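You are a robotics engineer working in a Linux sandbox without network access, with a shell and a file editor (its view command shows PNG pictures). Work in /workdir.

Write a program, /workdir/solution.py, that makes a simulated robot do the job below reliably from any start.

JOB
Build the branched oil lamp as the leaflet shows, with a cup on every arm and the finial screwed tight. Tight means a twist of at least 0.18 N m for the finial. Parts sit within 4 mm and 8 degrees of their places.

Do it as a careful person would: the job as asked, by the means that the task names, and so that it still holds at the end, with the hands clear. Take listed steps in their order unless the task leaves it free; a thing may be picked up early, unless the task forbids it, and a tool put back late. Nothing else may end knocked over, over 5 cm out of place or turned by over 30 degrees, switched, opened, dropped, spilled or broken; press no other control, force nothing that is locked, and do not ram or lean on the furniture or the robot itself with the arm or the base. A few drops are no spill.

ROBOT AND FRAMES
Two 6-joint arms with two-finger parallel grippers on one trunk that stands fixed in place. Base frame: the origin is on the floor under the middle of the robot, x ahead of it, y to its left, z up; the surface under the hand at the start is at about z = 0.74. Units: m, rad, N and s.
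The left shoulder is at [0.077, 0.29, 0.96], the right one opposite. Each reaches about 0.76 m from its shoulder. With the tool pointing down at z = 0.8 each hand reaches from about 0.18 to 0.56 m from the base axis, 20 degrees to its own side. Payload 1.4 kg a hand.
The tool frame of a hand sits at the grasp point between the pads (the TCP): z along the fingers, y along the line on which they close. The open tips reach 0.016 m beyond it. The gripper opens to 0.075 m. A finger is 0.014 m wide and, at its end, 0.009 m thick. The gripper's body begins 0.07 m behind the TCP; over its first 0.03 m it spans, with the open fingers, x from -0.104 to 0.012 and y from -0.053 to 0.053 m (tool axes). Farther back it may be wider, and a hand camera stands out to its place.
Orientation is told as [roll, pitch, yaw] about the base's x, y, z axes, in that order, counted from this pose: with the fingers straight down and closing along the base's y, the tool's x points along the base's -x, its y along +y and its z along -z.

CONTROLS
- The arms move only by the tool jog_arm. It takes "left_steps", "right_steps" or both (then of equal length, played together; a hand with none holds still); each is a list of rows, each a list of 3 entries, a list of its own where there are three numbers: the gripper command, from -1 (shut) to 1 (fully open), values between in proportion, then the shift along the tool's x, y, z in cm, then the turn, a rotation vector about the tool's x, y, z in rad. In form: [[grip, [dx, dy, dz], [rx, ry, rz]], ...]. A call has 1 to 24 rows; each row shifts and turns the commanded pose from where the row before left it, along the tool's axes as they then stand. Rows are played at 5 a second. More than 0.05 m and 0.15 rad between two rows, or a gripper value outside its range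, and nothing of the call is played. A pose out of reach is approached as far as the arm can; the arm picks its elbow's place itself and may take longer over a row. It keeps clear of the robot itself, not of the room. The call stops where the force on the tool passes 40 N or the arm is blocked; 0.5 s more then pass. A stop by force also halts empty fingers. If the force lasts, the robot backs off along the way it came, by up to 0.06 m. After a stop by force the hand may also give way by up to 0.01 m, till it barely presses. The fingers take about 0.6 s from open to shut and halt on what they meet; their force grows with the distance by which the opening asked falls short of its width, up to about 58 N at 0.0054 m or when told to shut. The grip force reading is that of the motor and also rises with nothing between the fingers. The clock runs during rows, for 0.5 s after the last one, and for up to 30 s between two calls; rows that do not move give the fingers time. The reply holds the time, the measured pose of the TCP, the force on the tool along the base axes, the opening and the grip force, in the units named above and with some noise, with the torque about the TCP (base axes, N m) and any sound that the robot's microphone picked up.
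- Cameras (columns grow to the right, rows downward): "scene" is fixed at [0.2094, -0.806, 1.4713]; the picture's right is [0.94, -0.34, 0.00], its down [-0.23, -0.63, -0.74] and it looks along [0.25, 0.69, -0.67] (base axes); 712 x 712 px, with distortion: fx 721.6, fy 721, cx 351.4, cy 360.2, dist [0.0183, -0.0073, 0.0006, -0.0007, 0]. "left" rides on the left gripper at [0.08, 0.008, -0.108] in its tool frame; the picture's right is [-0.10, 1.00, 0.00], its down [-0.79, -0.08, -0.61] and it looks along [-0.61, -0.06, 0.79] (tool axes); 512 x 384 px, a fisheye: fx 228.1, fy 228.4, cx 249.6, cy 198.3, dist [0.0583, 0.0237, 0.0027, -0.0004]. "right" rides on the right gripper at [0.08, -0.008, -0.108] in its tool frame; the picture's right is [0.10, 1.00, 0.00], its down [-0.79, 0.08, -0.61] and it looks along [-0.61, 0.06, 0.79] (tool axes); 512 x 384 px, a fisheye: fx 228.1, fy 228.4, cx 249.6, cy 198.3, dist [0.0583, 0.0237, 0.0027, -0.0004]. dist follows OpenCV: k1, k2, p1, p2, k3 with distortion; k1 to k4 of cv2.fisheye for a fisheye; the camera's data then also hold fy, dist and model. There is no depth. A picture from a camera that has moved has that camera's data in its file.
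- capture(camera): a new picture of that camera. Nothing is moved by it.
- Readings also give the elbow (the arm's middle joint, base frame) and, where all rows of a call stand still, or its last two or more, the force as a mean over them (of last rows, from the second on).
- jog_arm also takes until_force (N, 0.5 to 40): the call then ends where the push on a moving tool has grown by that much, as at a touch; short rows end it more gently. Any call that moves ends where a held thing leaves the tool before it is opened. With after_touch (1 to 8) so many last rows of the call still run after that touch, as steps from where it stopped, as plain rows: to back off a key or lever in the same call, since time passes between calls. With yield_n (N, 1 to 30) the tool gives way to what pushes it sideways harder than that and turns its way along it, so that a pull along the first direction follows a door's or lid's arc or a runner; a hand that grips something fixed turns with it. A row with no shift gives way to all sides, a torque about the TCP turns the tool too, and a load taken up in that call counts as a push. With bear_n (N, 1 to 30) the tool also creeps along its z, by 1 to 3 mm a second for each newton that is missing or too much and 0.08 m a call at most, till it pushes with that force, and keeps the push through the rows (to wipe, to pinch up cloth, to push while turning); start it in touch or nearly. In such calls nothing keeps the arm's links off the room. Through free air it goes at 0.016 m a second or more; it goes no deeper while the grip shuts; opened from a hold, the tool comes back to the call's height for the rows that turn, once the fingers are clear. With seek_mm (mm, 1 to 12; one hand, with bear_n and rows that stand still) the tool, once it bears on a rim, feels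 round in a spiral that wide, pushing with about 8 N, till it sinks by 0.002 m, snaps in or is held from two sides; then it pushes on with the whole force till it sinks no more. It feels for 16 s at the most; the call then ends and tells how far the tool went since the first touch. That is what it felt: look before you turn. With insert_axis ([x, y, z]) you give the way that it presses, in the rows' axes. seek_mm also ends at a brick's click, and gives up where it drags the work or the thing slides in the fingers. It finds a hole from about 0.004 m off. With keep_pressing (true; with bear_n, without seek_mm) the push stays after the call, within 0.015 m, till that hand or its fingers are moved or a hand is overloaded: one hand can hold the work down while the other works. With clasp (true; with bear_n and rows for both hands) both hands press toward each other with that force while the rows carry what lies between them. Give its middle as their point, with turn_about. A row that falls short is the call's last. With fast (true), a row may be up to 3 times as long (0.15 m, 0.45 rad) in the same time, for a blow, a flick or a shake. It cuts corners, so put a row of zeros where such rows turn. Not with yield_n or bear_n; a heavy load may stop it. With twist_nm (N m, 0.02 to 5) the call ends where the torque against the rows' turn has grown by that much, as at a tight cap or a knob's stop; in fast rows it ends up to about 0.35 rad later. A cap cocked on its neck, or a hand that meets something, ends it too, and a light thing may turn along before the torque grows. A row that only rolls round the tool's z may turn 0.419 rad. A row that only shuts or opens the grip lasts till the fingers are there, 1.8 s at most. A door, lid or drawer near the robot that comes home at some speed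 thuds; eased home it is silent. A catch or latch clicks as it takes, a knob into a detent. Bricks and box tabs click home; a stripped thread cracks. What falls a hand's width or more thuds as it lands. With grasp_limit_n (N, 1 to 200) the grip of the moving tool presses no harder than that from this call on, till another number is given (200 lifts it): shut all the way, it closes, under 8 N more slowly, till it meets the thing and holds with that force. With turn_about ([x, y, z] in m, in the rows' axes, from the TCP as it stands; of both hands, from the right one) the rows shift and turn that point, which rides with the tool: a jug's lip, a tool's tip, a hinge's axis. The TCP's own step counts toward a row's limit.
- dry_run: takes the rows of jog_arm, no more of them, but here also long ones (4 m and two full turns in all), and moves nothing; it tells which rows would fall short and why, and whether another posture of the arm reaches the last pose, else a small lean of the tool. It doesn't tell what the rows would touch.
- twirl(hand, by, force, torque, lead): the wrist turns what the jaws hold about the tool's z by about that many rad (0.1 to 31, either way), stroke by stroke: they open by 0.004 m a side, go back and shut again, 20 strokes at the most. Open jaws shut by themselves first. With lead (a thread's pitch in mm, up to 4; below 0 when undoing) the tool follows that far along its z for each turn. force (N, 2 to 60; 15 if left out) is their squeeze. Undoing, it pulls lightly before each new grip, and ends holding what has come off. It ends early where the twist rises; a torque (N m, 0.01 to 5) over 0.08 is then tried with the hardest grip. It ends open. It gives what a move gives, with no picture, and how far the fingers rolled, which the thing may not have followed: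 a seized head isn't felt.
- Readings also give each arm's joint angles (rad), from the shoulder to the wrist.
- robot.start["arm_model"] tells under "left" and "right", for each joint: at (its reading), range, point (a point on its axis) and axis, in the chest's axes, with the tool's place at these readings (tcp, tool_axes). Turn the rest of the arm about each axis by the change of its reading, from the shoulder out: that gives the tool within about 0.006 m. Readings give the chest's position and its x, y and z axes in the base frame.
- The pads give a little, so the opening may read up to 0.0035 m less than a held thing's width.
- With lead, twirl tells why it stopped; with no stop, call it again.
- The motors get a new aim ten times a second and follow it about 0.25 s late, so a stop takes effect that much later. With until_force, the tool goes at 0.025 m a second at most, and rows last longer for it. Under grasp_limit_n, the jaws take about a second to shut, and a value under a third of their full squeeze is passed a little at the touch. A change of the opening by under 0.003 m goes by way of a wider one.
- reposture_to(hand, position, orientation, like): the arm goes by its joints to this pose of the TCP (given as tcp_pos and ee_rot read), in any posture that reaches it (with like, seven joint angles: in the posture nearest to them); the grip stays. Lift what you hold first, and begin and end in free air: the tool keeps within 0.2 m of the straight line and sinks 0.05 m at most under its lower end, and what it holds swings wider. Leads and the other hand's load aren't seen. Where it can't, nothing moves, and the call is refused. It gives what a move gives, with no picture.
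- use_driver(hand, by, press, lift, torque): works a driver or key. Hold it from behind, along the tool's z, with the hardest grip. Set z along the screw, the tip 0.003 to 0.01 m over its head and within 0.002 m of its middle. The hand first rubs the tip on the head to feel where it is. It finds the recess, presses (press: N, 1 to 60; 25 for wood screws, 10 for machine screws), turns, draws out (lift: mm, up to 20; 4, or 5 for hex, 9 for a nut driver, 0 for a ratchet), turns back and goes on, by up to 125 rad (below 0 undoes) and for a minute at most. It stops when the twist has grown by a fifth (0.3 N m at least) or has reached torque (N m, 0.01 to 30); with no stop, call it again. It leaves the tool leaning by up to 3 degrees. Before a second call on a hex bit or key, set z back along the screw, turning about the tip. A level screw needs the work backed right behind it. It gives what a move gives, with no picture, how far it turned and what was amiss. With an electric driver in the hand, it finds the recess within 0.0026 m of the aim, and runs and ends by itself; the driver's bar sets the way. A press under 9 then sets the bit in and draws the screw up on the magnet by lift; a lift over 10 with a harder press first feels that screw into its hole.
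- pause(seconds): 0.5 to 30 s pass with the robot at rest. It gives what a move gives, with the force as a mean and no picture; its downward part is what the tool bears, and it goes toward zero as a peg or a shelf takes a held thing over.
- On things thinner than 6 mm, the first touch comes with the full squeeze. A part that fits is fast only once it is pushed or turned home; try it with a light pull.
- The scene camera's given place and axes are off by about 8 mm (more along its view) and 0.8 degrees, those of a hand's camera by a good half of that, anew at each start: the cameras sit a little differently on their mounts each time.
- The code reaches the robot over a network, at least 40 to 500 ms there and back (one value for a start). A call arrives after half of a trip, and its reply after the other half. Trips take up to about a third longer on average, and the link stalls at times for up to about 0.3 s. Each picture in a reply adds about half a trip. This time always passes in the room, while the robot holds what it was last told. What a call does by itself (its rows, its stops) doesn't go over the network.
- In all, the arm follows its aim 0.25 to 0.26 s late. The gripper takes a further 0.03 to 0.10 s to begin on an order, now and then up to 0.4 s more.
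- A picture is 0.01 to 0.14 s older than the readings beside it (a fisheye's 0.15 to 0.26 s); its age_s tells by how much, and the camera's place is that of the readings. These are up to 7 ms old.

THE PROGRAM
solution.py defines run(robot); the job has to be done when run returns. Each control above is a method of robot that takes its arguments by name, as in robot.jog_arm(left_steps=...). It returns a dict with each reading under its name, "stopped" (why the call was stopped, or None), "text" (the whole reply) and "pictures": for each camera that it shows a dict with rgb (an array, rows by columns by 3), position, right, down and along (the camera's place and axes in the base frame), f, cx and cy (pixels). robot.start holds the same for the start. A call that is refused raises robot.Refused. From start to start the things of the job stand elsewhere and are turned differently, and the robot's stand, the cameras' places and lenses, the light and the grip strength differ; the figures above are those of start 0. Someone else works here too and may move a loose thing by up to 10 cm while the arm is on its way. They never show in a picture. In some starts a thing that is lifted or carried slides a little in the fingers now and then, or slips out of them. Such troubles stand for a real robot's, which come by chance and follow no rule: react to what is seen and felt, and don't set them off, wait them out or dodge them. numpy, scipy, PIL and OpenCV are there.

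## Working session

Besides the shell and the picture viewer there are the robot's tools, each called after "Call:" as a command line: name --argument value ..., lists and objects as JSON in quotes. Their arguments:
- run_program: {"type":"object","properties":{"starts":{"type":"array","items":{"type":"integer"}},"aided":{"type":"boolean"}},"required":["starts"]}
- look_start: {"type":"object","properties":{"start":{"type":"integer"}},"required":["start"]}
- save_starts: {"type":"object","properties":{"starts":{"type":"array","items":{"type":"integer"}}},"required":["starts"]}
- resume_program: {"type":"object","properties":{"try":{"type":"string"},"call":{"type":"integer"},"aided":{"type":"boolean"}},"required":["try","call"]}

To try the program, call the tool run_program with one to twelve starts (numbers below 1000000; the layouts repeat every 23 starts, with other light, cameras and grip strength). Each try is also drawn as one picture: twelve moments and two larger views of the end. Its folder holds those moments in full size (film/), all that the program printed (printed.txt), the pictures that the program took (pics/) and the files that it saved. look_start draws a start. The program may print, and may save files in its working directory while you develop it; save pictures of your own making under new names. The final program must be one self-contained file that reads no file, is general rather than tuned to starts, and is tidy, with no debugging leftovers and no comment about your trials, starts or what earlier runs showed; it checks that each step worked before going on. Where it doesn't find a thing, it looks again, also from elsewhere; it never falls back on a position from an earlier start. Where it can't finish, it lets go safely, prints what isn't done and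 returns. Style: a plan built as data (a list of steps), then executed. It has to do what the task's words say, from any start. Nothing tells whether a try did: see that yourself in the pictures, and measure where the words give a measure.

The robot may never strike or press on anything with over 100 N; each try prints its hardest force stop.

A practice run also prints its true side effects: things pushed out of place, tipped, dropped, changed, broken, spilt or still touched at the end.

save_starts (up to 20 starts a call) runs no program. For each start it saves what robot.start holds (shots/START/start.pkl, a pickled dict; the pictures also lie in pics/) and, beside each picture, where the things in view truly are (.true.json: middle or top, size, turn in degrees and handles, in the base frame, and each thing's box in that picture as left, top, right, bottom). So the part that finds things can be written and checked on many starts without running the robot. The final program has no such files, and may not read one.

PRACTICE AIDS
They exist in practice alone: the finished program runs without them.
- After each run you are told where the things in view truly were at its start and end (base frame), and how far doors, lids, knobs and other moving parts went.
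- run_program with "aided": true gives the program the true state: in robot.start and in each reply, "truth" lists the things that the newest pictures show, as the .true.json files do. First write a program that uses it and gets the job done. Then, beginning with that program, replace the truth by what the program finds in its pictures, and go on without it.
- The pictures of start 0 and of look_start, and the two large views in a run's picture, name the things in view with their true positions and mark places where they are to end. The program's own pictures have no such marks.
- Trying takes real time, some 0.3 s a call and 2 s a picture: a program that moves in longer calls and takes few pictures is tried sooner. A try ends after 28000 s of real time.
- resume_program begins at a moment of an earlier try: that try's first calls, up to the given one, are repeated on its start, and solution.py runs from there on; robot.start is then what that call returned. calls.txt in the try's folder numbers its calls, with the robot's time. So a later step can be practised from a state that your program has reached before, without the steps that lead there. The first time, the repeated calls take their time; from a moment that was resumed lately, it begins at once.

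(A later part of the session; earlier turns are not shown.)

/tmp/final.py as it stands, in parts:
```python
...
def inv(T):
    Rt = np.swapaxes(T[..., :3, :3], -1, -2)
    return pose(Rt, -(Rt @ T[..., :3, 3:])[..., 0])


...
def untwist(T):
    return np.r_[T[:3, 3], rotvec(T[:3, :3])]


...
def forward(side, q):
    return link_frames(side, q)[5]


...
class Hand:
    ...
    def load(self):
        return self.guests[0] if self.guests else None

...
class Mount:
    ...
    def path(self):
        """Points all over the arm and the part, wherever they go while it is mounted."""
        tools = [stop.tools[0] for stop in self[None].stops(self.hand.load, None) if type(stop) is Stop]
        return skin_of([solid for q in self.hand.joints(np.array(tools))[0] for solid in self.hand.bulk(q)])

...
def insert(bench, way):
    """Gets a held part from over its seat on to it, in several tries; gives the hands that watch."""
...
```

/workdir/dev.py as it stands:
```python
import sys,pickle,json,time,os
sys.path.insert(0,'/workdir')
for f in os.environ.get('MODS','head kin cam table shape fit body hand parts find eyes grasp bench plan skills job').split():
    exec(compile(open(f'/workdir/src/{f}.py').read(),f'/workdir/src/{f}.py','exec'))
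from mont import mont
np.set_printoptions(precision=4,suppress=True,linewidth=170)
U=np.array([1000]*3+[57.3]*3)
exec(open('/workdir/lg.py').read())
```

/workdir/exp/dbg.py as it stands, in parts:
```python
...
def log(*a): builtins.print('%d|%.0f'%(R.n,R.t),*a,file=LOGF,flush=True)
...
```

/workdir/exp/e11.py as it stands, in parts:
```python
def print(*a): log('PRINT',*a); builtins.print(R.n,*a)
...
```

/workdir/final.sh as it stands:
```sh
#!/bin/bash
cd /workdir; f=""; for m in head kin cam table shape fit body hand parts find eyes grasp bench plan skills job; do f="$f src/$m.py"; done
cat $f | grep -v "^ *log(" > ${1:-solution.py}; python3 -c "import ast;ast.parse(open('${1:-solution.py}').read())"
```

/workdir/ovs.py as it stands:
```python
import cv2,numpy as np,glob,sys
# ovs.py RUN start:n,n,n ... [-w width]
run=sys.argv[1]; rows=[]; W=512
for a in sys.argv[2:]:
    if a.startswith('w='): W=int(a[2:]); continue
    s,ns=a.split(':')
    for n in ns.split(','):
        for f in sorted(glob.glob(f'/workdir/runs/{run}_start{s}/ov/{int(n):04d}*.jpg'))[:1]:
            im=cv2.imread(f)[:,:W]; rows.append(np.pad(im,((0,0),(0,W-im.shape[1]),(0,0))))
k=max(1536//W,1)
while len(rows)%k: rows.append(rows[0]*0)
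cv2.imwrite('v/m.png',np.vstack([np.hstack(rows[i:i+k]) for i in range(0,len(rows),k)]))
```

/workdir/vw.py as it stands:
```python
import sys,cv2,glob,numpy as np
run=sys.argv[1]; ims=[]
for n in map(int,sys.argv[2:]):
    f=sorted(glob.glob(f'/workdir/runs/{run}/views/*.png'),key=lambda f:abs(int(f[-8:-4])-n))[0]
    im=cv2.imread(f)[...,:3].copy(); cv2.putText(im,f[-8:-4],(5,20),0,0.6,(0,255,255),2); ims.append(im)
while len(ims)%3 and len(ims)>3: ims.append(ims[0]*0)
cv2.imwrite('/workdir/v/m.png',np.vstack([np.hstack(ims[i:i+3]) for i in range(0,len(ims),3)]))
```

View /workdir/v/a.png

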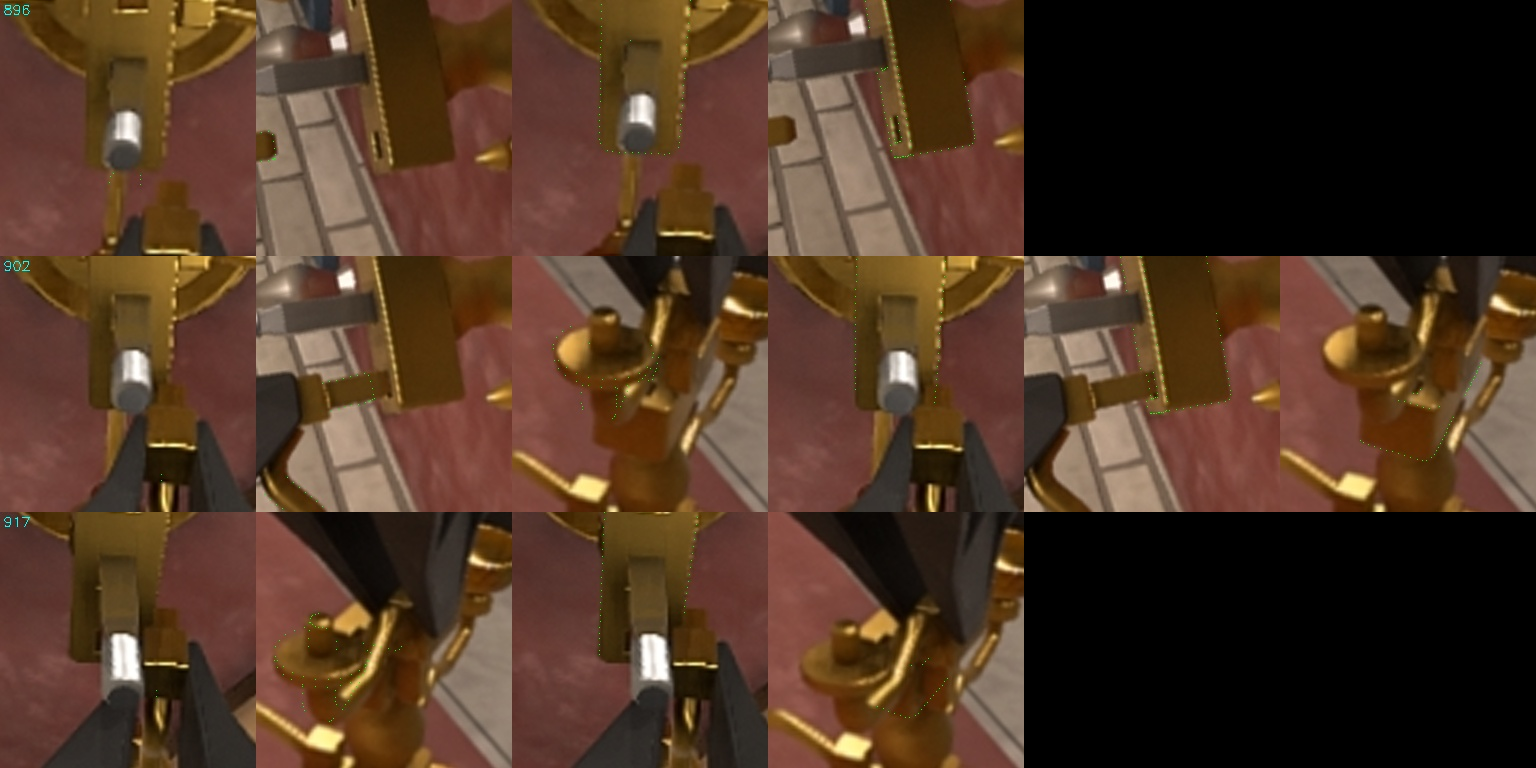

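```bash
cd /workdir && python3 vw.py 033_start147 888 889 893 894 899 916; python3 - <<'E'
import cv2,numpy as np
a=cv2.imread('v/m.png'); cv2.imwrite('v/a.png',a)
E
python3 ovs.py 033 w=768 147:880,889,893; cat exp/dbg.py | head -120
```

```text
import pickle, time, io, os, sys, traceback, builtins
np.set_printoptions(precision=2,suppress=True,linewidth=170)
U=np.array([1000]*3+[57.3]*3)
class Counting:
    def __init__(s,robot,n=0): s._r,s.n,s.start,s.Refused,s.last=robot,n,robot.start,robot.Refused,robot.start; s.wait=0; s.t=0
    def __getattr__(s,name):
        f=getattr(s._r,name)
        def call(**k):
            t=time.time(); s.n+=1; s.last=f(**k); s.wait+=time.time()-t; s.t=s.last.get('t',s.t)
            if s.last.get('stopped'): log('   STOP',name,s.last['stopped'][:70])
            elif 'out of reach' in s.last.get('text',''): log('   SHORT',[l[:200] for l in s.last['text'].split('\n') if 'out of reach' in l])
            snd=[l[:150] for l in s.last.get('text','').split('\n') if 'sound' in l or 'heard' in l or 'microphone' in l]
            if snd: log('   SOUND',snd)
            return s.last
        return call
R=None; LOGF=open('log.txt','w'); T0=time.time()
def log(*a): builtins.print('%d|%.0f'%(R.n,R.t),*a,file=LOGF,flush=True)
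def statics():
    d={('shape',k):v for k,v in SHAPES.items()}; d['robot',]=R
    d.update({('class',k):v for k,v in globals().items() if isinstance(v,type) and v.__module__==Thing.__module__})
    return d
def checkpoint(name,obj):
    ids={id(v):k for k,v in statics().items()}
    class P(pickle.Pickler):
        def persistent_id(s,o): return ids.get(id(o))
    for h in obj[0].hands:
        h.reply=None
        if h.view:
            for k in ('clear','shades','brass','evidence'): h.view.__dict__.pop(k,None)
        h.lens.__dict__.pop('grid',None)
    import gzip
    with gzip.open(f'ck_{name}.pkl','wb',1) as f: P(f).dump((R.n,obj))
    log('checkpoint',name,'real %.0f wait %.0f cpu %.0f'%(time.time()-T0,R.wait,time.process_time()))
def restore(path):
    d=statics()
    class Un(pickle.Unpickler):
        def persistent_load(s,k): return d[k]
    import gzip
    R.n,obj=Un(gzip.open(path,'rb')).load()
    for h in obj[0].hands:
        pass
    return obj
def overlay(s,px=256,half=None):
    T=s.relative(); c=apply(T,s.shape.middle); half=half or min(max(s.shape.radius*1.2,0.03),0.07)
    if s.shape is SHAPES['rod']: c,half=apply(T,np.array([0,0,0.19])),0.04
    if s.focus is not None: c,half=apply(T,s.focus),0.035
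    z=unit(c); y=unit(EY-z*(z@EY)); x=np.cross(y,z)
    u,w=np.meshgrid(*[np.linspace(-half,half,px)]*2)
    im=cv2.remap(s.view.rgb,s.view.lens.project(c+u[...,None]*x+w[...,None]*y).astype(np.float32),None,cv2.INTER_CUBIC)
    if s.count:
        d=apply(T,s.shape.edges[s.index,0]); d=d*(np.linalg.norm(c)/(d@z))[:,None]
        for a,b in ((np.c_[d@x,d@y]+half)*(px-1)/2/half).round().astype(int):
            if 0<=a<px and 0<=b<px: im[b,a]=(0,255,0)
    return im
def snap(seen,tag=''):
    ims=[overlay(s) for S in seen.values() for s in S if s.count]
    if ims:
        im=np.hstack(ims[:6]).copy(); cv2.putText(im,f'{R.n} {tag}',(3,14),0,0.45,(0,255,255),1); os.makedirs('ov',exist_ok=True); cv2.imwrite(f'ov/{R.n:04d}{tag}.jpg',im[...,::-1])
_refit=Bench.refit
def refit(self,things,views,*a,**k):
    before={t:t.place for t in things}; seen=_refit(self,things,views,*a,**k)
    log('  fit',' | '.join('%s %s l=%.2f s=%s'%(t.kind,(np.r_[t.middle-apply(before[t],t.shape.middle),rotvec(t.place[:3,:3]@before[t][:3,:3].T)]*U).round(1),likeness(S),','.join('%.2f/%d'%(s.support,s.count) for s in S)) for t,S in seen.items()),'loc',[int(v.marks is not None) for v in views])
    snap(seen); return seen
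Bench.refit=refit
def tool_pose(pitch=0,yaw=0,p=(0,0,0),roll=0):
    return pose(spin(2,np.radians(yaw))@spin(1,-np.radians(pitch))@spin(0,np.radians(roll))@DOWN,p)
def said(r): return [l for l in r['text'].split('\n') if not l.startswith(('left_','right_','chest','truth','t:'))]
MOVES=[]
_play=Hand.play
def play(self,aims,rest=0,**o):
    q0,c0=self.q,inverse(self.side,self.command)[0]; r=_play(self,aims,rest,**o)
    MOVES.append(dict(n=R.n,side=self.side,c0=c0,q0=q0,c=inverse(self.side,self.command)[0],q=self.q,rows=len(aims),rest=rest,o=o,stop=r,load=self.load and self.load.kind,F=self.force))
    if 'bear_n' in o: log('   bear',said(self.reply))
    return r
Hand.play=play
_settle=Hand.settle; _glide=Hand.glide; SET=[]
def settle(self,tool,*a,**k):
    SET[:]=[0]
    try: _settle(self,tool,*a,**k)
    finally: log('   settle',*SET[1:]); SET[:]=[]
def glide(self,tool,*a,**k):
    r=_glide(self,tool,*a,**k); e=((self.tool[:3,3]-tool[:3,3])*1e3).round(1)
    if SET: SET.append(e)
    else: log('   glide',e,'F',self.force.round(0),'w %.1f'%(self.width*1e3))
    return r
Hand.settle,Hand.glide=settle,glide
VIEWS=[]; _look=Eyes.glance
def look(self,hand,*a):
    v=_look(self,hand,*a); model=hand.linkage.tool(hand.q)@hand.linkage.mount
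    v.n=R.n; VIEWS.append(dict(n=R.n,side=hand.side,q=hand.q,load=hand.load and hand.load.kind,model=model,at=v.at,info=v.information,loc=v.marks is not None and len(v.marks[0])))
    os.makedirs('views',exist_ok=True); cv2.imwrite(f'views/{R.n:04d}.png',np.dstack([v.rgb[...,::-1],255-v.hidden.astype(np.uint8)]))
    return v
Eyes.glance=look
def run(robot):
    global R
    R=Counting(robot)
    try: main(R)
    except Exception: log(traceback.format_exc()); builtins.print('EXC',traceback.format_exc()[-300:])
    pickle.dump(MOVES,open('moves.pkl','wb')); pickle.dump(VIEWS,open('views.pkl','wb'))
    log('end real %.0f wait %.0f cpu %.0f'%(time.time()-T0,R.wait,time.process_time()))
```

View /workdir/v/a.png

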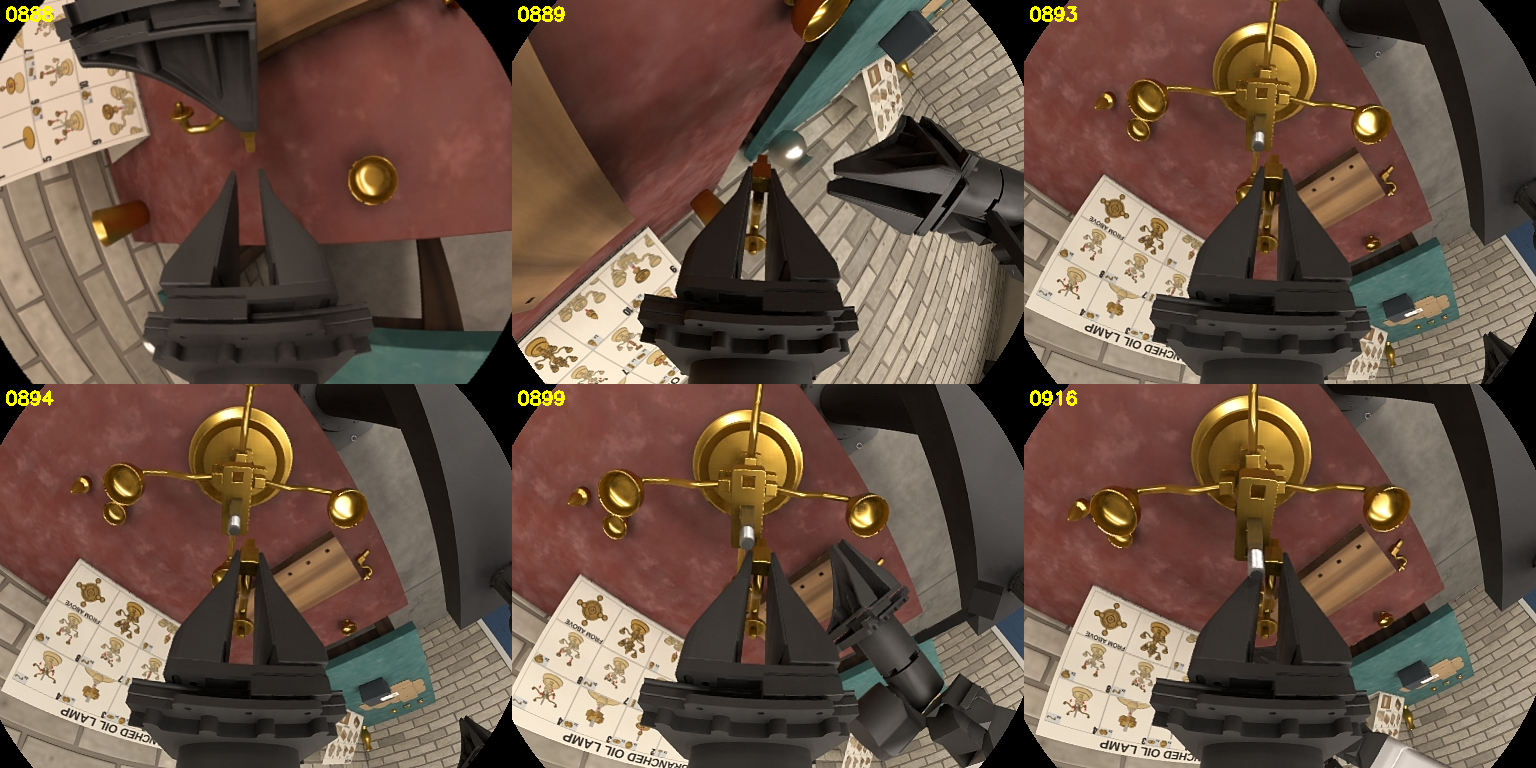

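```bash
cd /workdir && python3 - <<'E'
import cv2,numpy as np
r='runs/033_start147/ov/'
rows=[]
for n,w in (('0880',512),('0889',512),('0893',256),('0896',256)):
    im=cv2.imread(r+n+'.jpg')[:,:w]; rows.append(cv2.resize(im,None,fx=2,fy=2,interpolation=cv2.INTER_NEAREST))
cv2.imwrite('v/a.png',np.vstack([np.hstack([rows[0],rows[2]]),np.hstack([rows[1],rows[3]])]))
E
cat src/hand.py | head -330
```

```text
# ---------------------------------------------------------------- moving a hand

class Trouble(Exception):
    """A step did not work out."""


class Slip(Trouble):
    """A part has slipped out of the fingers."""

    def __init__(self, thing):
        super().__init__(f'the {thing.kind} slipped out of the fingers')
        self.thing = thing


class Hand:
    """One arm with its gripper and camera: its readings, its command, and its ways of moving."""
    OPEN = 0.075
    LEVER = np.array([0.4, 0.45, 0.35, 0.28, 0.2, 0.12])      # how far the hand moves for a turn of each joint
    FRICTION = np.radians([0.14, 0.45, -0.35, 0.32, 0.14, -0.17])     # how far each joint may stick off its aim
    STIFFNESS = np.array([80, 80, 80, 10, 10, 10])                    # N m per rad
    SHAKE = np.r_[np.linspace(2, 0.4, 14) * (-1) ** np.arange(14), 0]     # a dying shake brings the joints to their aims

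    def __init__(self, robot, side):
        self.robot, self.side, self.linkage = robot, side, Linkage(side)
        self.offset, self.opening, self.guests, self.hold, self.other = np.eye(4), self.OPEN, [], None, None
        self.lens, self.view, self.rng = Lens(robot.start['pictures'][side]), None, np.random.default_rng(0)
        self.sure, self.mishaps, self.reply, self.contact, self.bias = True, 0, robot.start, np.zeros(3), np.zeros(6)
        self.note(robot.start)
        self.command = self.reading

    def note(self, reply):
        turn = Rotation.from_euler('xyz', reply[self.side + '_ee_rot']).as_matrix()
        self.reading = pose(turn @ DOWN, reply[self.side + '_tcp_pos'])
        self.q, self.width = inverse(self.side, self.reading)[0], reply[self.side + '_width']
        self.force = np.array(reply.get(self.side + '_mean force', reply[self.side + '_contact_force']), float)
        self.torque = np.array(reply[self.side + '_torque'], float)

    def call(self, control, **arguments):
        self.reply = getattr(self.robot, control)(**arguments)
        self.note(self.reply)
        self.other.note(self.reply)

    @property
    def tool(self):
        """Where the tool truly is."""
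        return self.offset @ self.linkage.tool(self.q)

    def joints(self, tool):
        return self.linkage.joints(inv(self.offset) @ tool)

    def rough_joints(self, tool):
        """Joint angles without the small bends, and their room: quick for many poses."""
        q, room = inverse(self.side, inv(self.linkage.base(self.linkage.numbers)) @ tool)
        q = q - self.linkage.numbers[:6]
        return q, np.minimum(room, np.minimum(q - Q_LOW, Q_HIGH - q).min(-1))

    def solids(self, q=None, width=None, seen=False):
        """The solids of the gripper, and then those of the limbs."""
        frames = [self.offset @ f for f in self.linkage.frames(self.q if q is None else q)]
        return (gripper(self.side, frames[5], self.width if width is None else width, seen)
                + [(shape, frames[k]) for k, shape in LIMBS])

    @property
    def place(self):
        """Where the camera truly is."""
        return self.tool @ self.linkage.mount

    @property
    def chain(self):
        return [(self.view, False)]

    def trust(self, view):
        """Corrects the hand's place by that of its newest picture."""
        self.offset = view.at @ inv(self.linkage.tool(view.q) @ self.linkage.mount)

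    @property
    def load(self):
        return self.guests[0] if self.guests else None

    @property
    def weight(self):
        return sum(WEIGHTS[thing.kind] for load in self.guests for thing in load.family)

    @property
    def grasp(self):
        """The tool's pose on what it holds."""
        return inv(self.linkage.mount @ self.load.at)

    def bulk(self, q=None, width=None):
        """The solids of the arm and of what it holds."""
        solids, back = self.solids(q, width), inv(self.tool)
        return solids + [(thing.shape, solids[0][1] @ back @ thing.place) for load in self.guests for thing in load.family]

    def room(self, obstacles, q, enough=Obstacles.AMPLE, least=-0.004):
        return np.minimum(obstacles.room(self.bulk(q), enough, least), self.off_trunk(q, self.width, enough, least))

    def off_trunk(self, q, width, enough, least):
        """How much nearer to the trunk the robot would let the gripper come."""
        return KEEP_OUT.room(gripper(self.side, forward(self.side, q), width), enough, least)

    def play(self, aims, rest=0, **options):
        """Plays commanded poses as rows; tells why they were cut short, if they were."""
        aims = list(aims) + [aims[-1] if len(aims) else self.command] * rest
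        grip = float(np.clip(2 * self.opening / self.OPEN - 1, -1, 1))
        for first in range(0, len(aims), 24):
            batch = [self.command] + aims[first:first + 24]
            moves = [untwist(inv(a) @ b) for a, b in zip(batch, batch[1:])]
            rows = [[grip, (100 * m[:3]).tolist(), m[3:].tolist()] for m in moves]
            self.call('jog_arm', **{self.side + '_steps': rows}, **options)
            stop = self.reply['stopped'] or ('out of reach' in self.reply['text'] and 'out of reach')
            self.command = self.reading if stop else batch[-1]
            if stop and self.load and 'left the tool' in stop:
                raise Slip(self.load)
            if stop:
                return stop
        return None

    def braced(self, q):
        """What to ask of the soft joints, so that they come to these angles under the load and the contact that is meant."""
        rates = (forward(self.side, q + 1e-6 * np.eye(6)) - forward(self.side, q))[:, :3, 3] / 1e-6
        q = q + self.bias - rates @ (self.contact - self.weight * EZ) / self.STIFFNESS
        return np.clip(q, Q_LOW + (0.01, 0.01, 0.35, 0.01, 0.01, 0.01), Q_HIGH - 0.01)

    def aims(self, corners):
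        """Commanded poses along straight lines between joint angles, in steps that a row allows."""
        aims, last, corners = [], self.command, [self.braced(q) for q in corners]
        for a, b in zip([inverse(self.side, self.command)[0]] + list(corners), corners):
            n = 1
            while True:
                leg = forward(self.side, a + np.linspace(0, 1, n + 1)[1:, None] * (b - a))
                worst = max(max(d / 0.04, t / 0.14) for d, t in map(gap, [last] + list(leg), leg))
                if worst <= 1:
                    break
                n = max(n + 1, int(n * worst))
            aims, last = aims + list(leg), leg[-1]
        return aims

    def route(self, goal, obstacles, slope=0.2, margin=0.012):
        """Joint angles, one after the other, that lead freely to the goal; None if there are none.

        From either end of the way, the room has to grow by this slope till there is the full margin."""
        rng, ends = self.rng, np.array([self.q, goal])
        tools, slack = forward(self.side, ends), np.minimum(self.room(obstacles, ends) - 0.002, margin)
        away = [moved(T, d) for T in tools for d in (0.05 * EZ, 0.12 * EZ, 0.2 * EZ, -0.05 * T[:3, 2], -0.12 * T[:3, 2])]
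        lifted, reach = inverse(self.side, np.array(away))
        drawn = ends[rng.integers(0, 2, 90)] + rng.normal(0, 0.3, (90, 6)) * (1, 0.6, 0.6, 1, 1, 1) - (0, 0.2, 0.2, 0, 0, 0)
        nodes = np.clip(np.vstack([lifted[reach > -0.4], drawn]), Q_LOW + 0.15, Q_HIGH - 0.15)
        nodes[:, 2] = np.maximum(nodes[:, 2], 0.6)
        nodes = np.vstack([ends, nodes])
        cost = np.linalg.norm((nodes[:, None] - nodes) * self.LEVER, axis=-1) + 0.03
        checked = set()
        for attempt in range(150):
            if attempt == 1:
                cramped = 2 + np.nonzero(self.room(obstacles, nodes[2:], margin) < margin)[0]
                cost[cramped], cost[:, cramped] = 0, 0
            before, path = dijkstra(cost, indices=0, return_predecessors=True)[1], [1]
            while path[0] > 0:
                path.insert(0, before[path[0]])
            if path[0] < 0:
                return None
            for a, b in zip(path, path[1:]):
                if (a, b) not in checked:
                    s = steps(cost[a, b], 0.012)
                    q = nodes[a] + s[:, None] * (nodes[b] - nodes[a])
                    need = (slack + slope * np.linalg.norm((q[:, None] - ends) * self.LEVER, axis=-1) - 0.003).min(1)
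                    if (self.room(obstacles, q, margin) < np.minimum(need, margin)).any():
                        cost[a, b] = cost[b, a] = 0
                        break
                    checked.add((a, b))
            else:
                return nodes[path[1:]]
        return None

    def follow(self, tools, shake=False, **options):
        """Leads the tool along true poses, making up for the joints' friction."""
        path, room = self.joints(np.array(tools))
        if room.min() < -0.25:
            return 'out of reach'
        corners, way = [], np.zeros(6)
        for last, q in zip([self.q] + list(path), path):
            way = np.clip(way + (q - last) / 0.002, -1, 1)
            corners.append(q + np.abs(self.FRICTION) * way)
        if shake:
            corners[-1:] = path[-1] + np.outer(self.SHAKE, self.FRICTION)
        return self.play(self.aims(corners), 1, **options)

    def glide(self, tool, pace=0.015, **options):
        """Moves the tool straight to a true pose."""
        start = self.tool
        distance, angle = gap(start, tool)
        n = max(pieces(distance, pace), pieces(angle, 0.1))
        return self.follow([between(start, tool, s) for s in np.arange(1, n + 1) / n], **options)

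    def settle(self, tool, within=0.0012):
        """Glides through free air to a pose, and corrects till the readings agree."""
        bias, pushed = self.bias, np.zeros(3)
        for _ in range(4):
            stop = self.glide(tool, shake=True)
            (distance, angle), short = gap(self.tool, tool), (tool - self.tool)[:3, 3]
            if stop or distance > 0.015 or short @ pushed > 0.0067 ** 2:
                self.bias = bias
                raise Trouble(f'the {self.side} hand was held up')
            gain = np.clip(distance / 0.005, 0.45, 0.85)
            self.bias, pushed = self.bias + gain * (self.joints(tool)[0] - self.q), pushed + gain * short
            if distance < within and angle < 10 * within:
                break

    def travel(self, goal, obstacles, shake=False):
        """Goes through free air to these joint angles; tells whether it got there. If held up, it backs off."""
        self.offset, self.bias, self.contact = np.eye(4), np.zeros(6), np.zeros(3)
        for slope in (0.5, 0.3, 0.2, 0.2):
            route = self.route(goal, obstacles, slope)
            if route is None:
                continue
            way = np.sign(goal - np.vstack([self.q, route])[-2])
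            end = goal + np.outer(self.SHAKE, self.FRICTION) if shake else [goal + 0.8 * way * np.abs(self.FRICTION)]
            trail = [self.command] + self.aims([q for q in route for _ in range(2)] + list(end))
            if not self.play(trail[1:], 1) and gap(self.reading, forward(self.side, goal))[0] < 0.015:
                if shake and not self.load:
                    self.command = between(self.command, self.reading, 0.3)
                return True
            came = np.argmin([np.dot(gap(self.reading, aim), (1, 0.2)) for aim in trail[:-len(end)]])
            back = inverse(self.side, np.array(trail[:max(came, 1)][:-4:-1]))[0]
            self.play(self.aims([*back, *(back[-1] + np.outer(self.SHAKE, self.FRICTION))]), 1)
            self.command = forward(self.side, self.braced(self.q))      # after a stop, only the readings tell the command
        return False

    def grip(self, opening, **options):
        self.opening = min(opening, self.OPEN)
        return self.play([], 2, **options)
```

View /workdir/v/a.png

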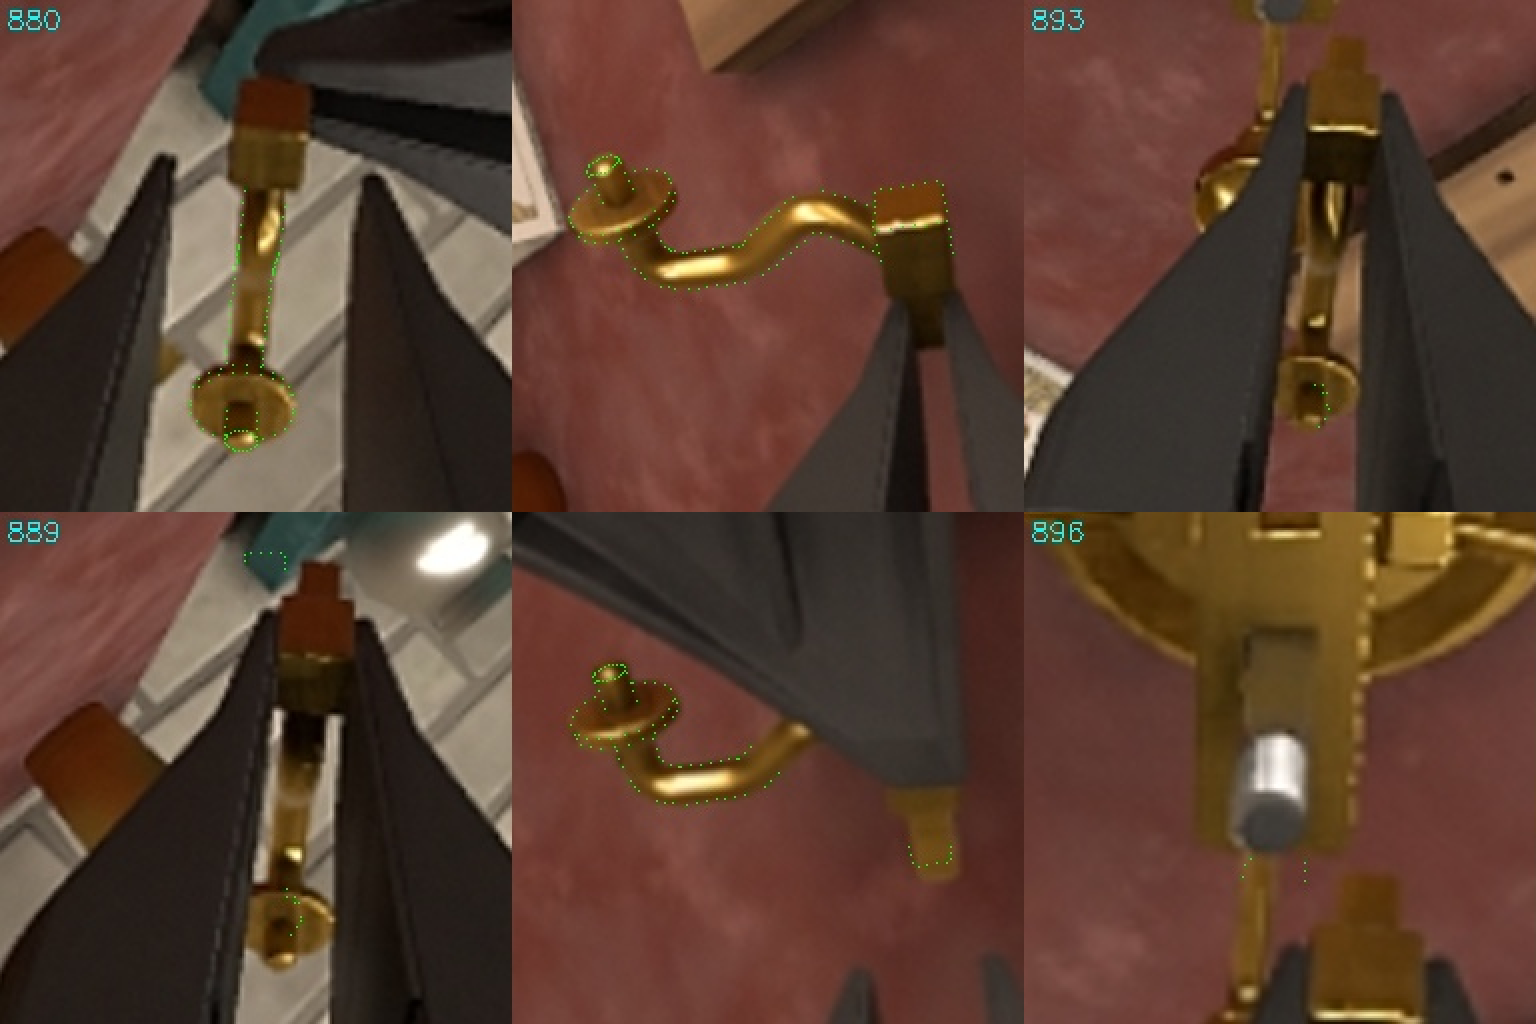

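```bash
cd /workdir && W=220 ./lg.sh 033_start147 872 890 "plan_" | cut -c1-220; python3 - <<'E'
import pickle,numpy as np
np.set_printoptions(precision=1,suppress=True,linewidth=170)
M=pickle.load(open('runs/033_start147/moves.pkl','rb'))
for m in M:
    if 875<=m['n']<=887: print(m['n'],m['side'],'c',np.degrees(m['c']),'q',np.degrees(m['q']),'d',np.degrees(m['q']-m['c']),m['rows'],m['stop'],m['F'])
E
cat src/grasp.py; grep -n "def confirm" -A32 src/bench.py
```

```text
872|2370   fit short arm [ 0.3  0.1 -0.3 -0.1  0.1 -0.2] l=0.82 s=0.71/154 loc [1]
872|2370  > hand_over left grasp pinch [ 0.  0. 12.] z [ 0.07  0.   -1.  ] d 9.6
874|2377   fit short arm [ 0.2 -0.  -0.2 -0.3 -0.6 -0.2] l=0.85 s=0.80/155 loc [1]
878|2389   fit short arm [0.1 0.  0.1 0.2 0.1 0.2] l=0.85 s=0.79/120,0.79/155 loc [1, 1]
879|2395    settle [-0.8  1.  -0.5]
880|2395   fit short arm [-0.  -0.   0.2 -0.   0.2 -0. ] l=0.85 s=0.76/118,0.77/154 loc [1, 1]
884|2412    settle [ 1.6 -0.  -1.3] [-0.5  2.7  3.3] [ 0.4 -0.4  1.2] [ 0.2 -2.2 -6. ]
885|2414   width 11.3 of 11.2
887|2417    glide [-0.4 -0.2  1.5] F [ 2. -1. -1.] w 14.0
889|2417   fit short arm [-0.   0.4 -0.   0.3 -0.5 -0.1] l=0.71 s=0.35/18,0.81/110 loc [1, 1]
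890|2422  > seat right short arm pivot -0.00 drop 0.000 tilt 4
875 right c [ 33.7  15.   89.9  63.8  90.4 -12.5] q [ 33.9  15.5  89.3  63.8  90.4 -12.4] d [ 0.1  0.5 -0.5  0.1  0.   0.1] 0 None [ 0.8  0.6 -0.4]
877 right c [ 51.2  53.6  84.8 -24.   88.8  51.3] q [ 51.2  53.6  85.  -23.7  88.6  51.2] d [ 0.   0.1  0.2  0.3 -0.2 -0.1] 34 None [-0.3  0.9 -1. ]
879 right c [ 51.3  62.6  69.9 -17.9  89.1  51.7] q [ 51.4  62.7  69.5 -17.3  89.   51.8] d [ 0.1  0.2 -0.4  0.5 -0.1  0.1] 17 None [-1.  -0.9 -0.2]
881 right c [ 51.4  68.1  60.5 -13.9  88.7  52.1] q [ 51.3  68.6  59.9 -13.8  88.6  52. ] d [-0.1  0.5 -0.6  0.2 -0.1 -0.1] 16 None [ 0.9  2.  -0.4]
882 right c [ 51.4  67.9  60.7 -13.9  88.7  52.2] q [ 51.6  68.2  59.5 -13.2  88.6  52.3] d [ 0.1  0.3 -1.2  0.7 -0.1  0.1] 15 None [-0.1 -0.6  0.4]
883 right c [ 51.3  67.8  61.4 -14.3  88.8  52.1] q [ 51.4  68.   60.4 -13.8  88.7  52. ] d [ 0.1  0.1 -0.9  0.6 -0.1 -0.1] 15 None [-1.7 -3.2  0.8]
884 right c [ 51.3  67.9  61.3 -14.3  88.7  52.2] q [ 51.3  68.6  60.5 -13.7  88.6  52.1] d [-0.   0.6 -0.8  0.6 -0.1 -0. ] 15 None [ 0.9  0.9 -1.3]
885 right c [ 51.3  67.9  61.3 -14.3  88.7  52.2] q [ 51.6  68.5  60.1 -14.   88.6  52.1] d [ 0.3  0.6 -1.2  0.3 -0.2 -0.1] 0 None [1.8 2.  0.1]
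886 left c [-16.2  36.1 109.3  16.3  56.8  57.2] q [-16.2  35.9 109.9  15.9  57.3  57.3] d [ 0.  -0.2  0.6 -0.3  0.5  0. ] 0 None [-2.  -1.2 -0.1]
887 left c [-20.6  28.2 110.   25.9  56.1  52.3] q [-20.4  28.2 110.7  25.2  56.2  52.8] d [ 0.1 -0.1  0.6 -0.7  0.1  0.5] 4 None [ 1.8 -0.7 -1.3]


# ---------------------------------------------------------------- ways to hold the parts

def pinch(centre, axis, width, about=None, firm=True):
    """A line (mm) along which the fingers can close on a part, and an axis about which that line may be turned.

    A firm pinch holds the part well enough to mount it."""
    return np.array(centre) / 1000, unit(axis), width / 1000, about, firm


def arm_pinches(reach):
    pinches, bends = [pinch((0, 0, z), EY, 11.2) for z in (9, 10, 11, 12)], np.insert(arm_bends(reach), 1, 0, 1)
    for a, b in zip(bends[:3], bends[1:]):
        for s in (0.35, 0.5, 0.65):
            pinches.append(pinch(a + s * (b - a), EY, 6.9, unit(b - a), False))
    ends = [((0, 0, -0.3), EZ, 30.8), ((0, 0, -11.5), EX, 7),
            ((reach, 0, 23.6), EX, 18.8, EZ), ((reach / 2 - 1, 0, 12), EX, reach + 9)]
    return pinches + [pinch(*end, firm=False) for end in ends if end[2] < 65] * 2


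def slanting(foot, rim, height):
    """Pinches all round a vessel, from the edge of its foot to its rim on the far side."""
    centre, across = (0, (rim - foot) / 2, height / 2), (0, foot + rim, height)
    return [pinch(R @ centre, R @ across, np.linalg.norm(across), firm=False) for R in spin(2, np.arange(24) * np.pi / 12)]


FALLEN_PINCHES = {'cup': slanting(9.5, 20.5, 26.5), 'bowl': slanting(12.3, 26.6, 36.8)}
PINCHES = {
    'foot': [pinch((0, 0, z), axis, 9) for z in (50, 65, 80, 110, 165, 185) for axis in (EX, EY)],
    'dish': [pinch((0, 0, 16), EY, 24, EZ)],
    'short baluster': [pinch((0, 0, 15), EY, 35.8, EZ), pinch((0, 0, 15), EZ, 30, firm=False)],
    'tall baluster': [pinch((0, 0, 30), EY, 26.8, EZ), pinch((0, 0, 58), EY, 24.8, EZ),
                      pinch((0, 0, 30), EZ, 60, firm=False)],
    'cross hub': [pinch((0, 0, 10), axis, 58.2) for axis in (EX, EY)] * 2
    + [pinch(21 * side, EZ, 18, firm=False) for side in (EX, EY, -EX, -EY)],
    'straight hub': [pinch((0, 0, 10), EY, 22.2), pinch((0, 0, 10), EX, 58.2)] * 2
    + [pinch((x, 0, 9), EY, 22.2, firm=False) for x in (-19, 19)],
    'long arm': arm_pinches(85),
    'short arm': arm_pinches(48.6),
    'cup': [pinch((0, 0, 24), EY, 40.6, EZ)] * 3 + [pinch((0, 0, 1), EY, 19, EZ, False)],
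    'bowl': [pinch((0, 0, 33), EY, 53, EZ)] * 3 + [pinch((0, 0, 2), EY, 24.6, EZ, False)],
    'finial': [pinch((0, 0, 7), EY, 26.8, EZ)],
}


class Grasps:
    """A stack of tool poses on a part, in the part's axes.

    Each has the part's width there, how wide the fingers come, how far beyond the TCP they pinch, a cost, whether it is
    firm, and the pose in which the fingers come: a lying arm may be met askew, for they turn it as they close."""

    def __init__(self, tools, width, opening, depth, cost, firm, start=None):
        self.tools, self.width, self.opening, self.depth, self.cost, self.firm = tools, width, opening, depth, cost, firm
        self.start = tools if start is None else start

    def __len__(self):
        return len(self.width)

    def __getitem__(self, index):
        return Grasps(*(np.asarray(column)[index] for column in vars(self).values()))

    def repeated(self, count):
        return self[None][np.zeros(count, int)]

    @property
    def pinch(self):
        """The point of the part between the pads."""
        return self.tools[..., :3, 3] + self.tools[..., :3, 2] * np.asarray(self.depth)[..., None]

    def pivoted(self, angle):
        """The grasps after the tool has turned about the line along which the fingers close."""
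        R = self.tools[..., :3, :3] @ spin(1, angle)
        tools = pose(R, self.pinch - R[..., 2] * np.asarray(self.depth)[..., None])
        return Grasps(tools, self.width, self.opening, self.depth, self.cost, self.firm)

    @classmethod
    def drawn(cls, kind, rng, firm, place=None, count=40000):
        """Grasps at random on the firm pinches of a part, or on all; given its place, such as clear the table."""
        up, columns = EZ if place is None else place[2, :3], []
        more = [p for p in FALLEN_PINCHES.get(kind, []) if abs(p[1] @ up) < 0.25]
        pinches = [p for p in PINCHES[kind] + more if p[4] or not firm]
        n = count // len(pinches)
        for centre, axis, width, about, _ in pinches:
            y = np.outer(rng.choice((-1, 1), 5 * n), axis)
            if about is not None:
                y = Rotation.from_rotvec(np.outer(rng.uniform(0, 2 * np.pi, 5 * n), about)).apply(y)
            y = y[np.argsort(np.abs(y @ up) + 0.05 * rng.random(5 * n))[:n]]
            z = unit(np.cross(y, rng.normal(size=(n, 3)) + 1.2 * np.cross(y, up)))
            if kind == 'finial' and firm:           # from above, with a lean that keeps the wrist off its stops
                z = unit(np.cross(y, EZ) * rng.uniform(0.15, 0.35, (n, 1)) - EZ)
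            depth = rng.uniform(0.011, 0.013, n) if kind == 'finial' and firm else rng.uniform(-0.004, 0.012, n)
            x, spare = np.cross(y, z), rng.choice((0.006, 0.01, 0.016), n)
            aside = np.clip(rng.normal(0.003 * (x @ up), 0.002), -0.004, 0.004) * (not firm)
            skew = rng.uniform(-0.75, 0.75, n) * rng.integers(0, 2, n) * (width < 0.008 and about is not None)
            opening = np.minimum(width + spare + 0.025 * np.abs(skew), Hand.OPEN)
            if place is not None:
                above = apply(place, centre)[2] - TABLE + aside * (x @ up) - 0.007 * np.abs(x @ up)
                above -= (opening / 2 + 0.009) * np.abs(y @ up) + rng.uniform(0.0007, 0.003, n)
                depth = np.maximum(depth, 0.016 - above / np.maximum(-z @ up, 1e-3))
            cost = 5000 * (depth - 0.002) ** 2 + 20000 * aside ** 2 + 0.003 / spare + 2 * np.abs(skew)
            cost += 0.6 * firm * np.arccos(np.clip(-z[:, 2], -1, 1)) ** 2
            if kind in HUBS and about is EZ:        # an arm's thin disc is easily missed, most of all from its flat side
                cost += 2 * (1 - np.abs(y @ axis)) + 500 * np.maximum(depth - 0.013 + 0.006 * np.abs(z[:, 2]), 0)
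            if kind in HUBS and firm:               # nor should that disc hide the peg from the hand's camera
                cost += np.exp(-((unit(0.08 * x - 0.108 * z) - unit((1, 0, 0.11))) ** 2).sum(1) / 0.12 ** 2)
            if kind == 'straight hub' and axis[0]:  # held by its ends, it is harder to line up
                cost += 0.4
            tools = pose(np.stack([x, y, z], -1), aside[:, None] * x - depth[:, None] * z)
            start = pose(Rotation.from_rotvec(np.outer(skew, up)).as_matrix(), centre) @ tools
            columns.append((moved(tools, centre), np.full(n, width), opening, depth, cost, np.full(n, firm), start))
        grasps = cls(*map(np.concatenate, zip(*columns)))
        return grasps[grasps.depth < 0.0135]

    def as_held(self, hand):
        """This grasp, as it has turned out in the hand."""
        return Grasps(hand.grasp, self.width, self.opening, apply(inv(hand.grasp), self.pinch)[2], 0.0, self.firm)


def drawn_back(tool, distance):
    return tool @ shift(z=-distance)
199:    def confirm(self, thing, views):
200-        """Fits a thing to new pictures, from more first guesses if it has shifted; tells how surely it is there."""
201-        start, tries = thing.at, []
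202-        doubt = np.linalg.cholesky(np.linalg.inv(thing.doubt))
203-        for attempt in range(36):
204-            thing.at = start @ twist(doubt @ self.rng.normal(0, 1.8 if attempt > 1 else 0, 6))
205-            sightings = sightings_of(thing, views, self.solids([thing]) + self.clutter.screens, fixed=True)
206-            thing.information = thing.doubt
207-            fit(sightings, SWEPT if attempt % 2 else WIDE, attempt % 2)
208-            tries.append((borne_out(sightings) + 0.1 * (attempt == 0), thing.at, [s.chain[0][0].at for s in sightings]))
209-            if max(entry[0] for entry in tries) > (0.75 if attempt < 10 else 0.5):
210-                break
211-        share, thing.at, cameras = max(tries, key=lambda entry: entry[0])
212-        before = [view.at for view in views]
213-        if share > 0.2:
214-            for view, at in zip(views, cameras):
215-                if view is not thing.chain[0][0]:
216-                    view.at = at
217-            sightings = self.refit([thing], views)[thing]
218-            if borne_out(sightings) > 0.4 or likeness(sightings) > 0.35:
219-                return borne_out(sightings) + likeness(sightings) / 2
220-        thing.at = start
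221-        for view, at in zip(views, before):
222-            view.at = at
223-        return 0.0
224-
225-    def brass_at(self, thing, views):
226-        """From one where the pictures show brass all over a thing's place, to minus one; and at how many points."""
227-        points, seen = apply(thing.place, thing.shape.probes[0]), []
228-        screens = self.clutter.screens + [self.clutter.top] + [other.solid for other in self.things if other.kind == 'rod']
229-        for view in views:
230-            shown = view.sample(view.clear, points) > 0.9
231-            for shape, at in screens:
```

```bash
cd /workdir && export OMP_NUM_THREADS=1; cat ck.py | head -40; ls runs/033_start147/*.pkl; ./final.sh /tmp/fin.py; python3 - <<'E'
import pickle,glob,re,sys,numpy as np
sys.path.insert(0,'/tmp'); import fin
np.set_printoptions(precision=1,suppress=True,linewidth=170)
out=[]
for d in sorted(glob.glob('runs/03[23]_start*')):
    M={m['n']:m for m in pickle.load(open(d+'/moves.pkl','rb'))}
    last=''
    for l in open(d+'/log.txt',errors='replace'):
        if ' > ' in l: last=l.split(' > ')[1].split('[')[0]
        if '  width ' in l:
            m=M.get(int(l.split('|')[0]))
            if m is None: continue
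            x=fin.untwist(fin.inv(fin.forward(m['side'],m['q0']))@fin.forward(m['side'],m['q']))
            out.append((last.split()[0],x[1]*1e3,d[5:],m['n'],last))
for k in set(o[0] for o in out):
    v=np.abs([o[1] for o in out if o[0]==k]); print(k,len(v),np.percentile(v,[50,80,90,97,100]))
print([(o[2],o[3],o[0],round(o[1],1)) for o in out if abs(o[1])>1.8])
E
python3 vw.py 033_start147 925 927 929 931 933 935
```

```text
exec(open('/workdir/dev.py').read())
import glob
_cwd=os.getcwd(); os.makedirs('/workdir/runs/tmp',exist_ok=True); os.chdir('/workdir/runs/tmp')
exec(open('/workdir/exp/dbg.py').read()); LOGF=sys.stdout
class _R: n=0; t=0; wait=0
R=_R()
def load(run,name):
    d=statics()
    class Un(pickle.Unpickler):
        def persistent_load(s,k): return d[k]
    import gzip
    R.n,obj=Un(gzip.open(glob.glob(f'/workdir/runs/{run}*/ck_{name}.pkl')[0],'rb')).load()
    b=obj[0]; C=b.clutter
    if not hasattr(C,'base'):
        C.base=b.hands[0].linkage.base(b.hands[0].linkage.numbers); b.astray=np.zeros((0,3)); b.fixed=Obstacles((C.points,0.001),(apply(C.base,TRUNK),0))
    C.__dict__.pop('screens',None); b.__dict__.setdefault('rack_moved',False)
    for h in b.hands:
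        if h.view: h.view.__dict__.setdefault('roam',12)
    return obj
def draw(view,things,c,half=0.04,px=500,hide=False):
    c=apply(inv(view.at),c); z=unit(c); y=unit(EY-z*(z@EY)); x=np.cross(y,z)
    u,w=np.meshgrid(*[np.linspace(-half,half,px)]*2)
    im=cv2.remap(view.rgb,view.lens.project(c+u[...,None]*x+w[...,None]*y).astype(np.float32),None,cv2.INTER_CUBIC)
    for (shape,at),col in zip(things,[(0,255,0),(0,255,255),(255,0,255),(255,255,255)]*9):
        T=inv(view.at)@at; eye=inv(T)[:3,3]; e=shape.edges
        facing=np.einsum('nki,ni->nk',e[:,2:],unit(eye-e[:,0])); k=(facing[:,0]*facing[:,1]<0)|(shape.sharp&(facing.min(1)>0.2))
        d=apply(T,e[k,0]); d=d*(np.linalg.norm(c)/(d@z))[:,None]
        for a,b in ((np.c_[d@x,d@y]+half)*(px-1)/2/half).round().astype(int):
            if 0<=a<px-1 and 0<=b<px-1: im[b:b+2,a:a+2]=col
    return im
def views_of(run,bench,lo,hi,locate=True):
    d=glob.glob(f'/workdir/runs/{run}*')[0]; out=[]
    for e in pickle.load(open(d+'/views.pkl','rb')):
        if lo<=e['n']<=hi:
            im=cv2.imread(f"{d}/views/{e['n']:04d}.png",-1); h=[h for h in bench.hands if h.side==e['side']][0]
            v=View({'rgb':im[...,2::-1].copy()},h.lens,e['at'],e['side']); v.hidden=im[...,3]<255; v.q=e['q']; v.n=e['n']; v.information=spread(2,0.4)
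            if locate: bench.eyes.map.locate(v)
            out.append(v)
    return out
runs/033_start147/ck_411.pkl
runs/033_start147/ck_750.pkl
runs/033_start147/ck_929.pkl
runs/033_start147/ck_boot.pkl
runs/033_start147/moves.pkl
runs/033_start147/views.pkl
pick 431 [0.5 1.4 2.2 3.1 5.8]
slide 20 [1.  1.5 1.7 1.9 2. ]
hand_over 97 [0.6 1.3 1.9 3.1 5.8]
[('032_start138', 319, 'pick', np.float64(-2.3)), ('032_start138', 439, 'pick', np.float64(-3.4)), ('032_start138', 457, 'hand_over', np.float64(4.2)), ('032_start138', 537, 'pick', np.float64(-2.6)), ('032_start138', 968, 'pick', np.float64(2.0)), ('032_start139', 337, 'pick', np.float64(-2.9)), ('032_start139', 438, 'pick', np.float64(-2.1)), ('032_start139', 954, 'pick', np.float64(-2.2)), ('032_start139', 972, 'pick', np.float64(-2.1)), ('032_start140', 64, 'slide', np.float64(2.0)), ('032_start140', 322, 'hand_over', np.float64(2.6)), ('032_start140', 901, 'hand_over', np.float64(2.3)), ('032_start140', 977, 'pick', np.float64(-1.9)), ('032_start141', 180, 'pick', np.float64(-1.9)), ('032_start141', 322, 'pick', np.float64(2.2)), ('032_start141', 560, 'pick', np.float64(-2.7)), ('032_start141', 883, 'pick', np.float64(2.2)), ('032_start141', 1098, 'pick', np.float64(-2.0)), ('032_start142', 272, 'pick', np.float64(-2.1)), ('032_start142', 515, 'pick', np.float64(-1.9)), ('032_start142', 808, 'pick', np.float64(-2.7)), ('032_start142', 861, 'pick', np.float64(-2.2)), ('032_start142', 881, 'pick', np.float64(-1.9)), ('032_start143', 270, 'pick', np.float64(-2.9)), ('032_start143', 323, 'pick', np.float64(-3.4)), ('032_start143', 462, 'pick', np.float64(-2.7)), ('032_start143', 482, 'pick', np.float64(2.7)), ('032_start143', 501, 'hand_over', np.float64(-3.8)), ('032_start143', 541, 'pick', np.float64(2.1)), ('032_start143',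 581, 'pick', np.float64(2.8)), ('032_start143', 869, 'hand_over', np.float64(2.5)), ('032_start144', 307, 'hand_over', np.float64(1.9)), ('032_start144', 365, 'hand_over', np.float64(2.0)), ('032_start144', 900, 'pick', np.float64(-1.9)), ('032_start145', 420, 'pick', np.float64(-3.6)), ('032_start145', 791, 'pick', np.float64(-2.2)), ('033_start146', 341, 'pick', np.float64(2.0)), ('033_start146', 489, 'pick', np.float64(2.4)), ('033_start146', 820, 'pick', np.float64(-2.3)), ('033_start146', 833, 'hand_over', np.float64(1.8)), ('033_start146', 918, 'pick', np.float64(-2.3)), ('033_start146', 936, 'pick', np.float64(-2.9)), ('033_start146', 977, 'pick', np.float64(-1.9)), ('033_start147', 333, 'pick', np.float64(5.3)), ('033_start147', 511, 'pick', np.float64(2.2)), ('033_start147', 531, 'pick', np.float64(-2.2)), ('033_start147', 870, 'pick', np.float64(-2.8)), ('033_start147', 885, 'hand_over', np.float64(5.8)), ('033_start147', 981, 'pick', np.float64(2.5)), ('033_start147', 1033, 'pick', np.float64(-2.2)), ('033_start148', 327, 'pick', np.float64(-1.9)), ('033_start148', 413, 'pick', np.float64(2.7)), ('033_start148', 501, 'hand_over', np.float64(-2.9)), ('033_start148', 838, 'pick', np.float64(-1.8)), ('033_start148', 888, 'pick', np.float64(-3.4)), ('033_start149', 358, 'pick', np.float64(2.1)), ('033_start149', 451, 'pick', np.float64(2.7)), ('033_start149', 473, 'pick', np.float64(1.8)), ('033_start149', 821, 'pick', np.float64(-2.8)), ('033_start150', 227, 'pick', np.float64(3.7)), ('033_start150', 277, 'pick', np.float64(4.2)), ('033_start150', 354, 'pick', np.float64(-5.6)), ('033_start150', 427, 'pick', np.float64(-3.9)), ('033_start150', 498, 'pick', np.float64(-5.8)), ('033_start150', 804, 'pick', np.float64(-3.0)), ('033_start150', 854, 'pick', np.float64(-4.0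)), ('033_start151', 118, 'slide', np.float64(-1.8)), ('033_start151', 275, 'pick', np.float64(-2.0)), ('033_start151', 463, 'pick', np.float64(-3.4)), ('033_start151', 769, 'pick', np.float64(-3.2)), ('033_start151', 877, 'pick', np.float64(-2.3)), ('033_start152', 381, 'pick', np.float64(2.2)), ('033_start152', 438, 'pick', np.float64(2.5)), ('033_start152', 523, 'pick', np.float64(-2.0)), ('033_start152', 542, 'pick', np.float64(2.1)), ('033_start152', 872, 'pick', np.float64(-3.1)), ('033_start153', 345, 'pick', np.float64(-2.0)), ('033_start153', 398, 'pick', np.float64(-2.2)), ('033_start153', 449, 'pick', np.float64(-1.9)), ('033_start153', 765, 'pick', np.float64(-2.9)), ('033_start153', 781, 'hand_over', np.float64(3.0)), ('033_start153', 843, 'pick', np.float64(-2.8))]
```

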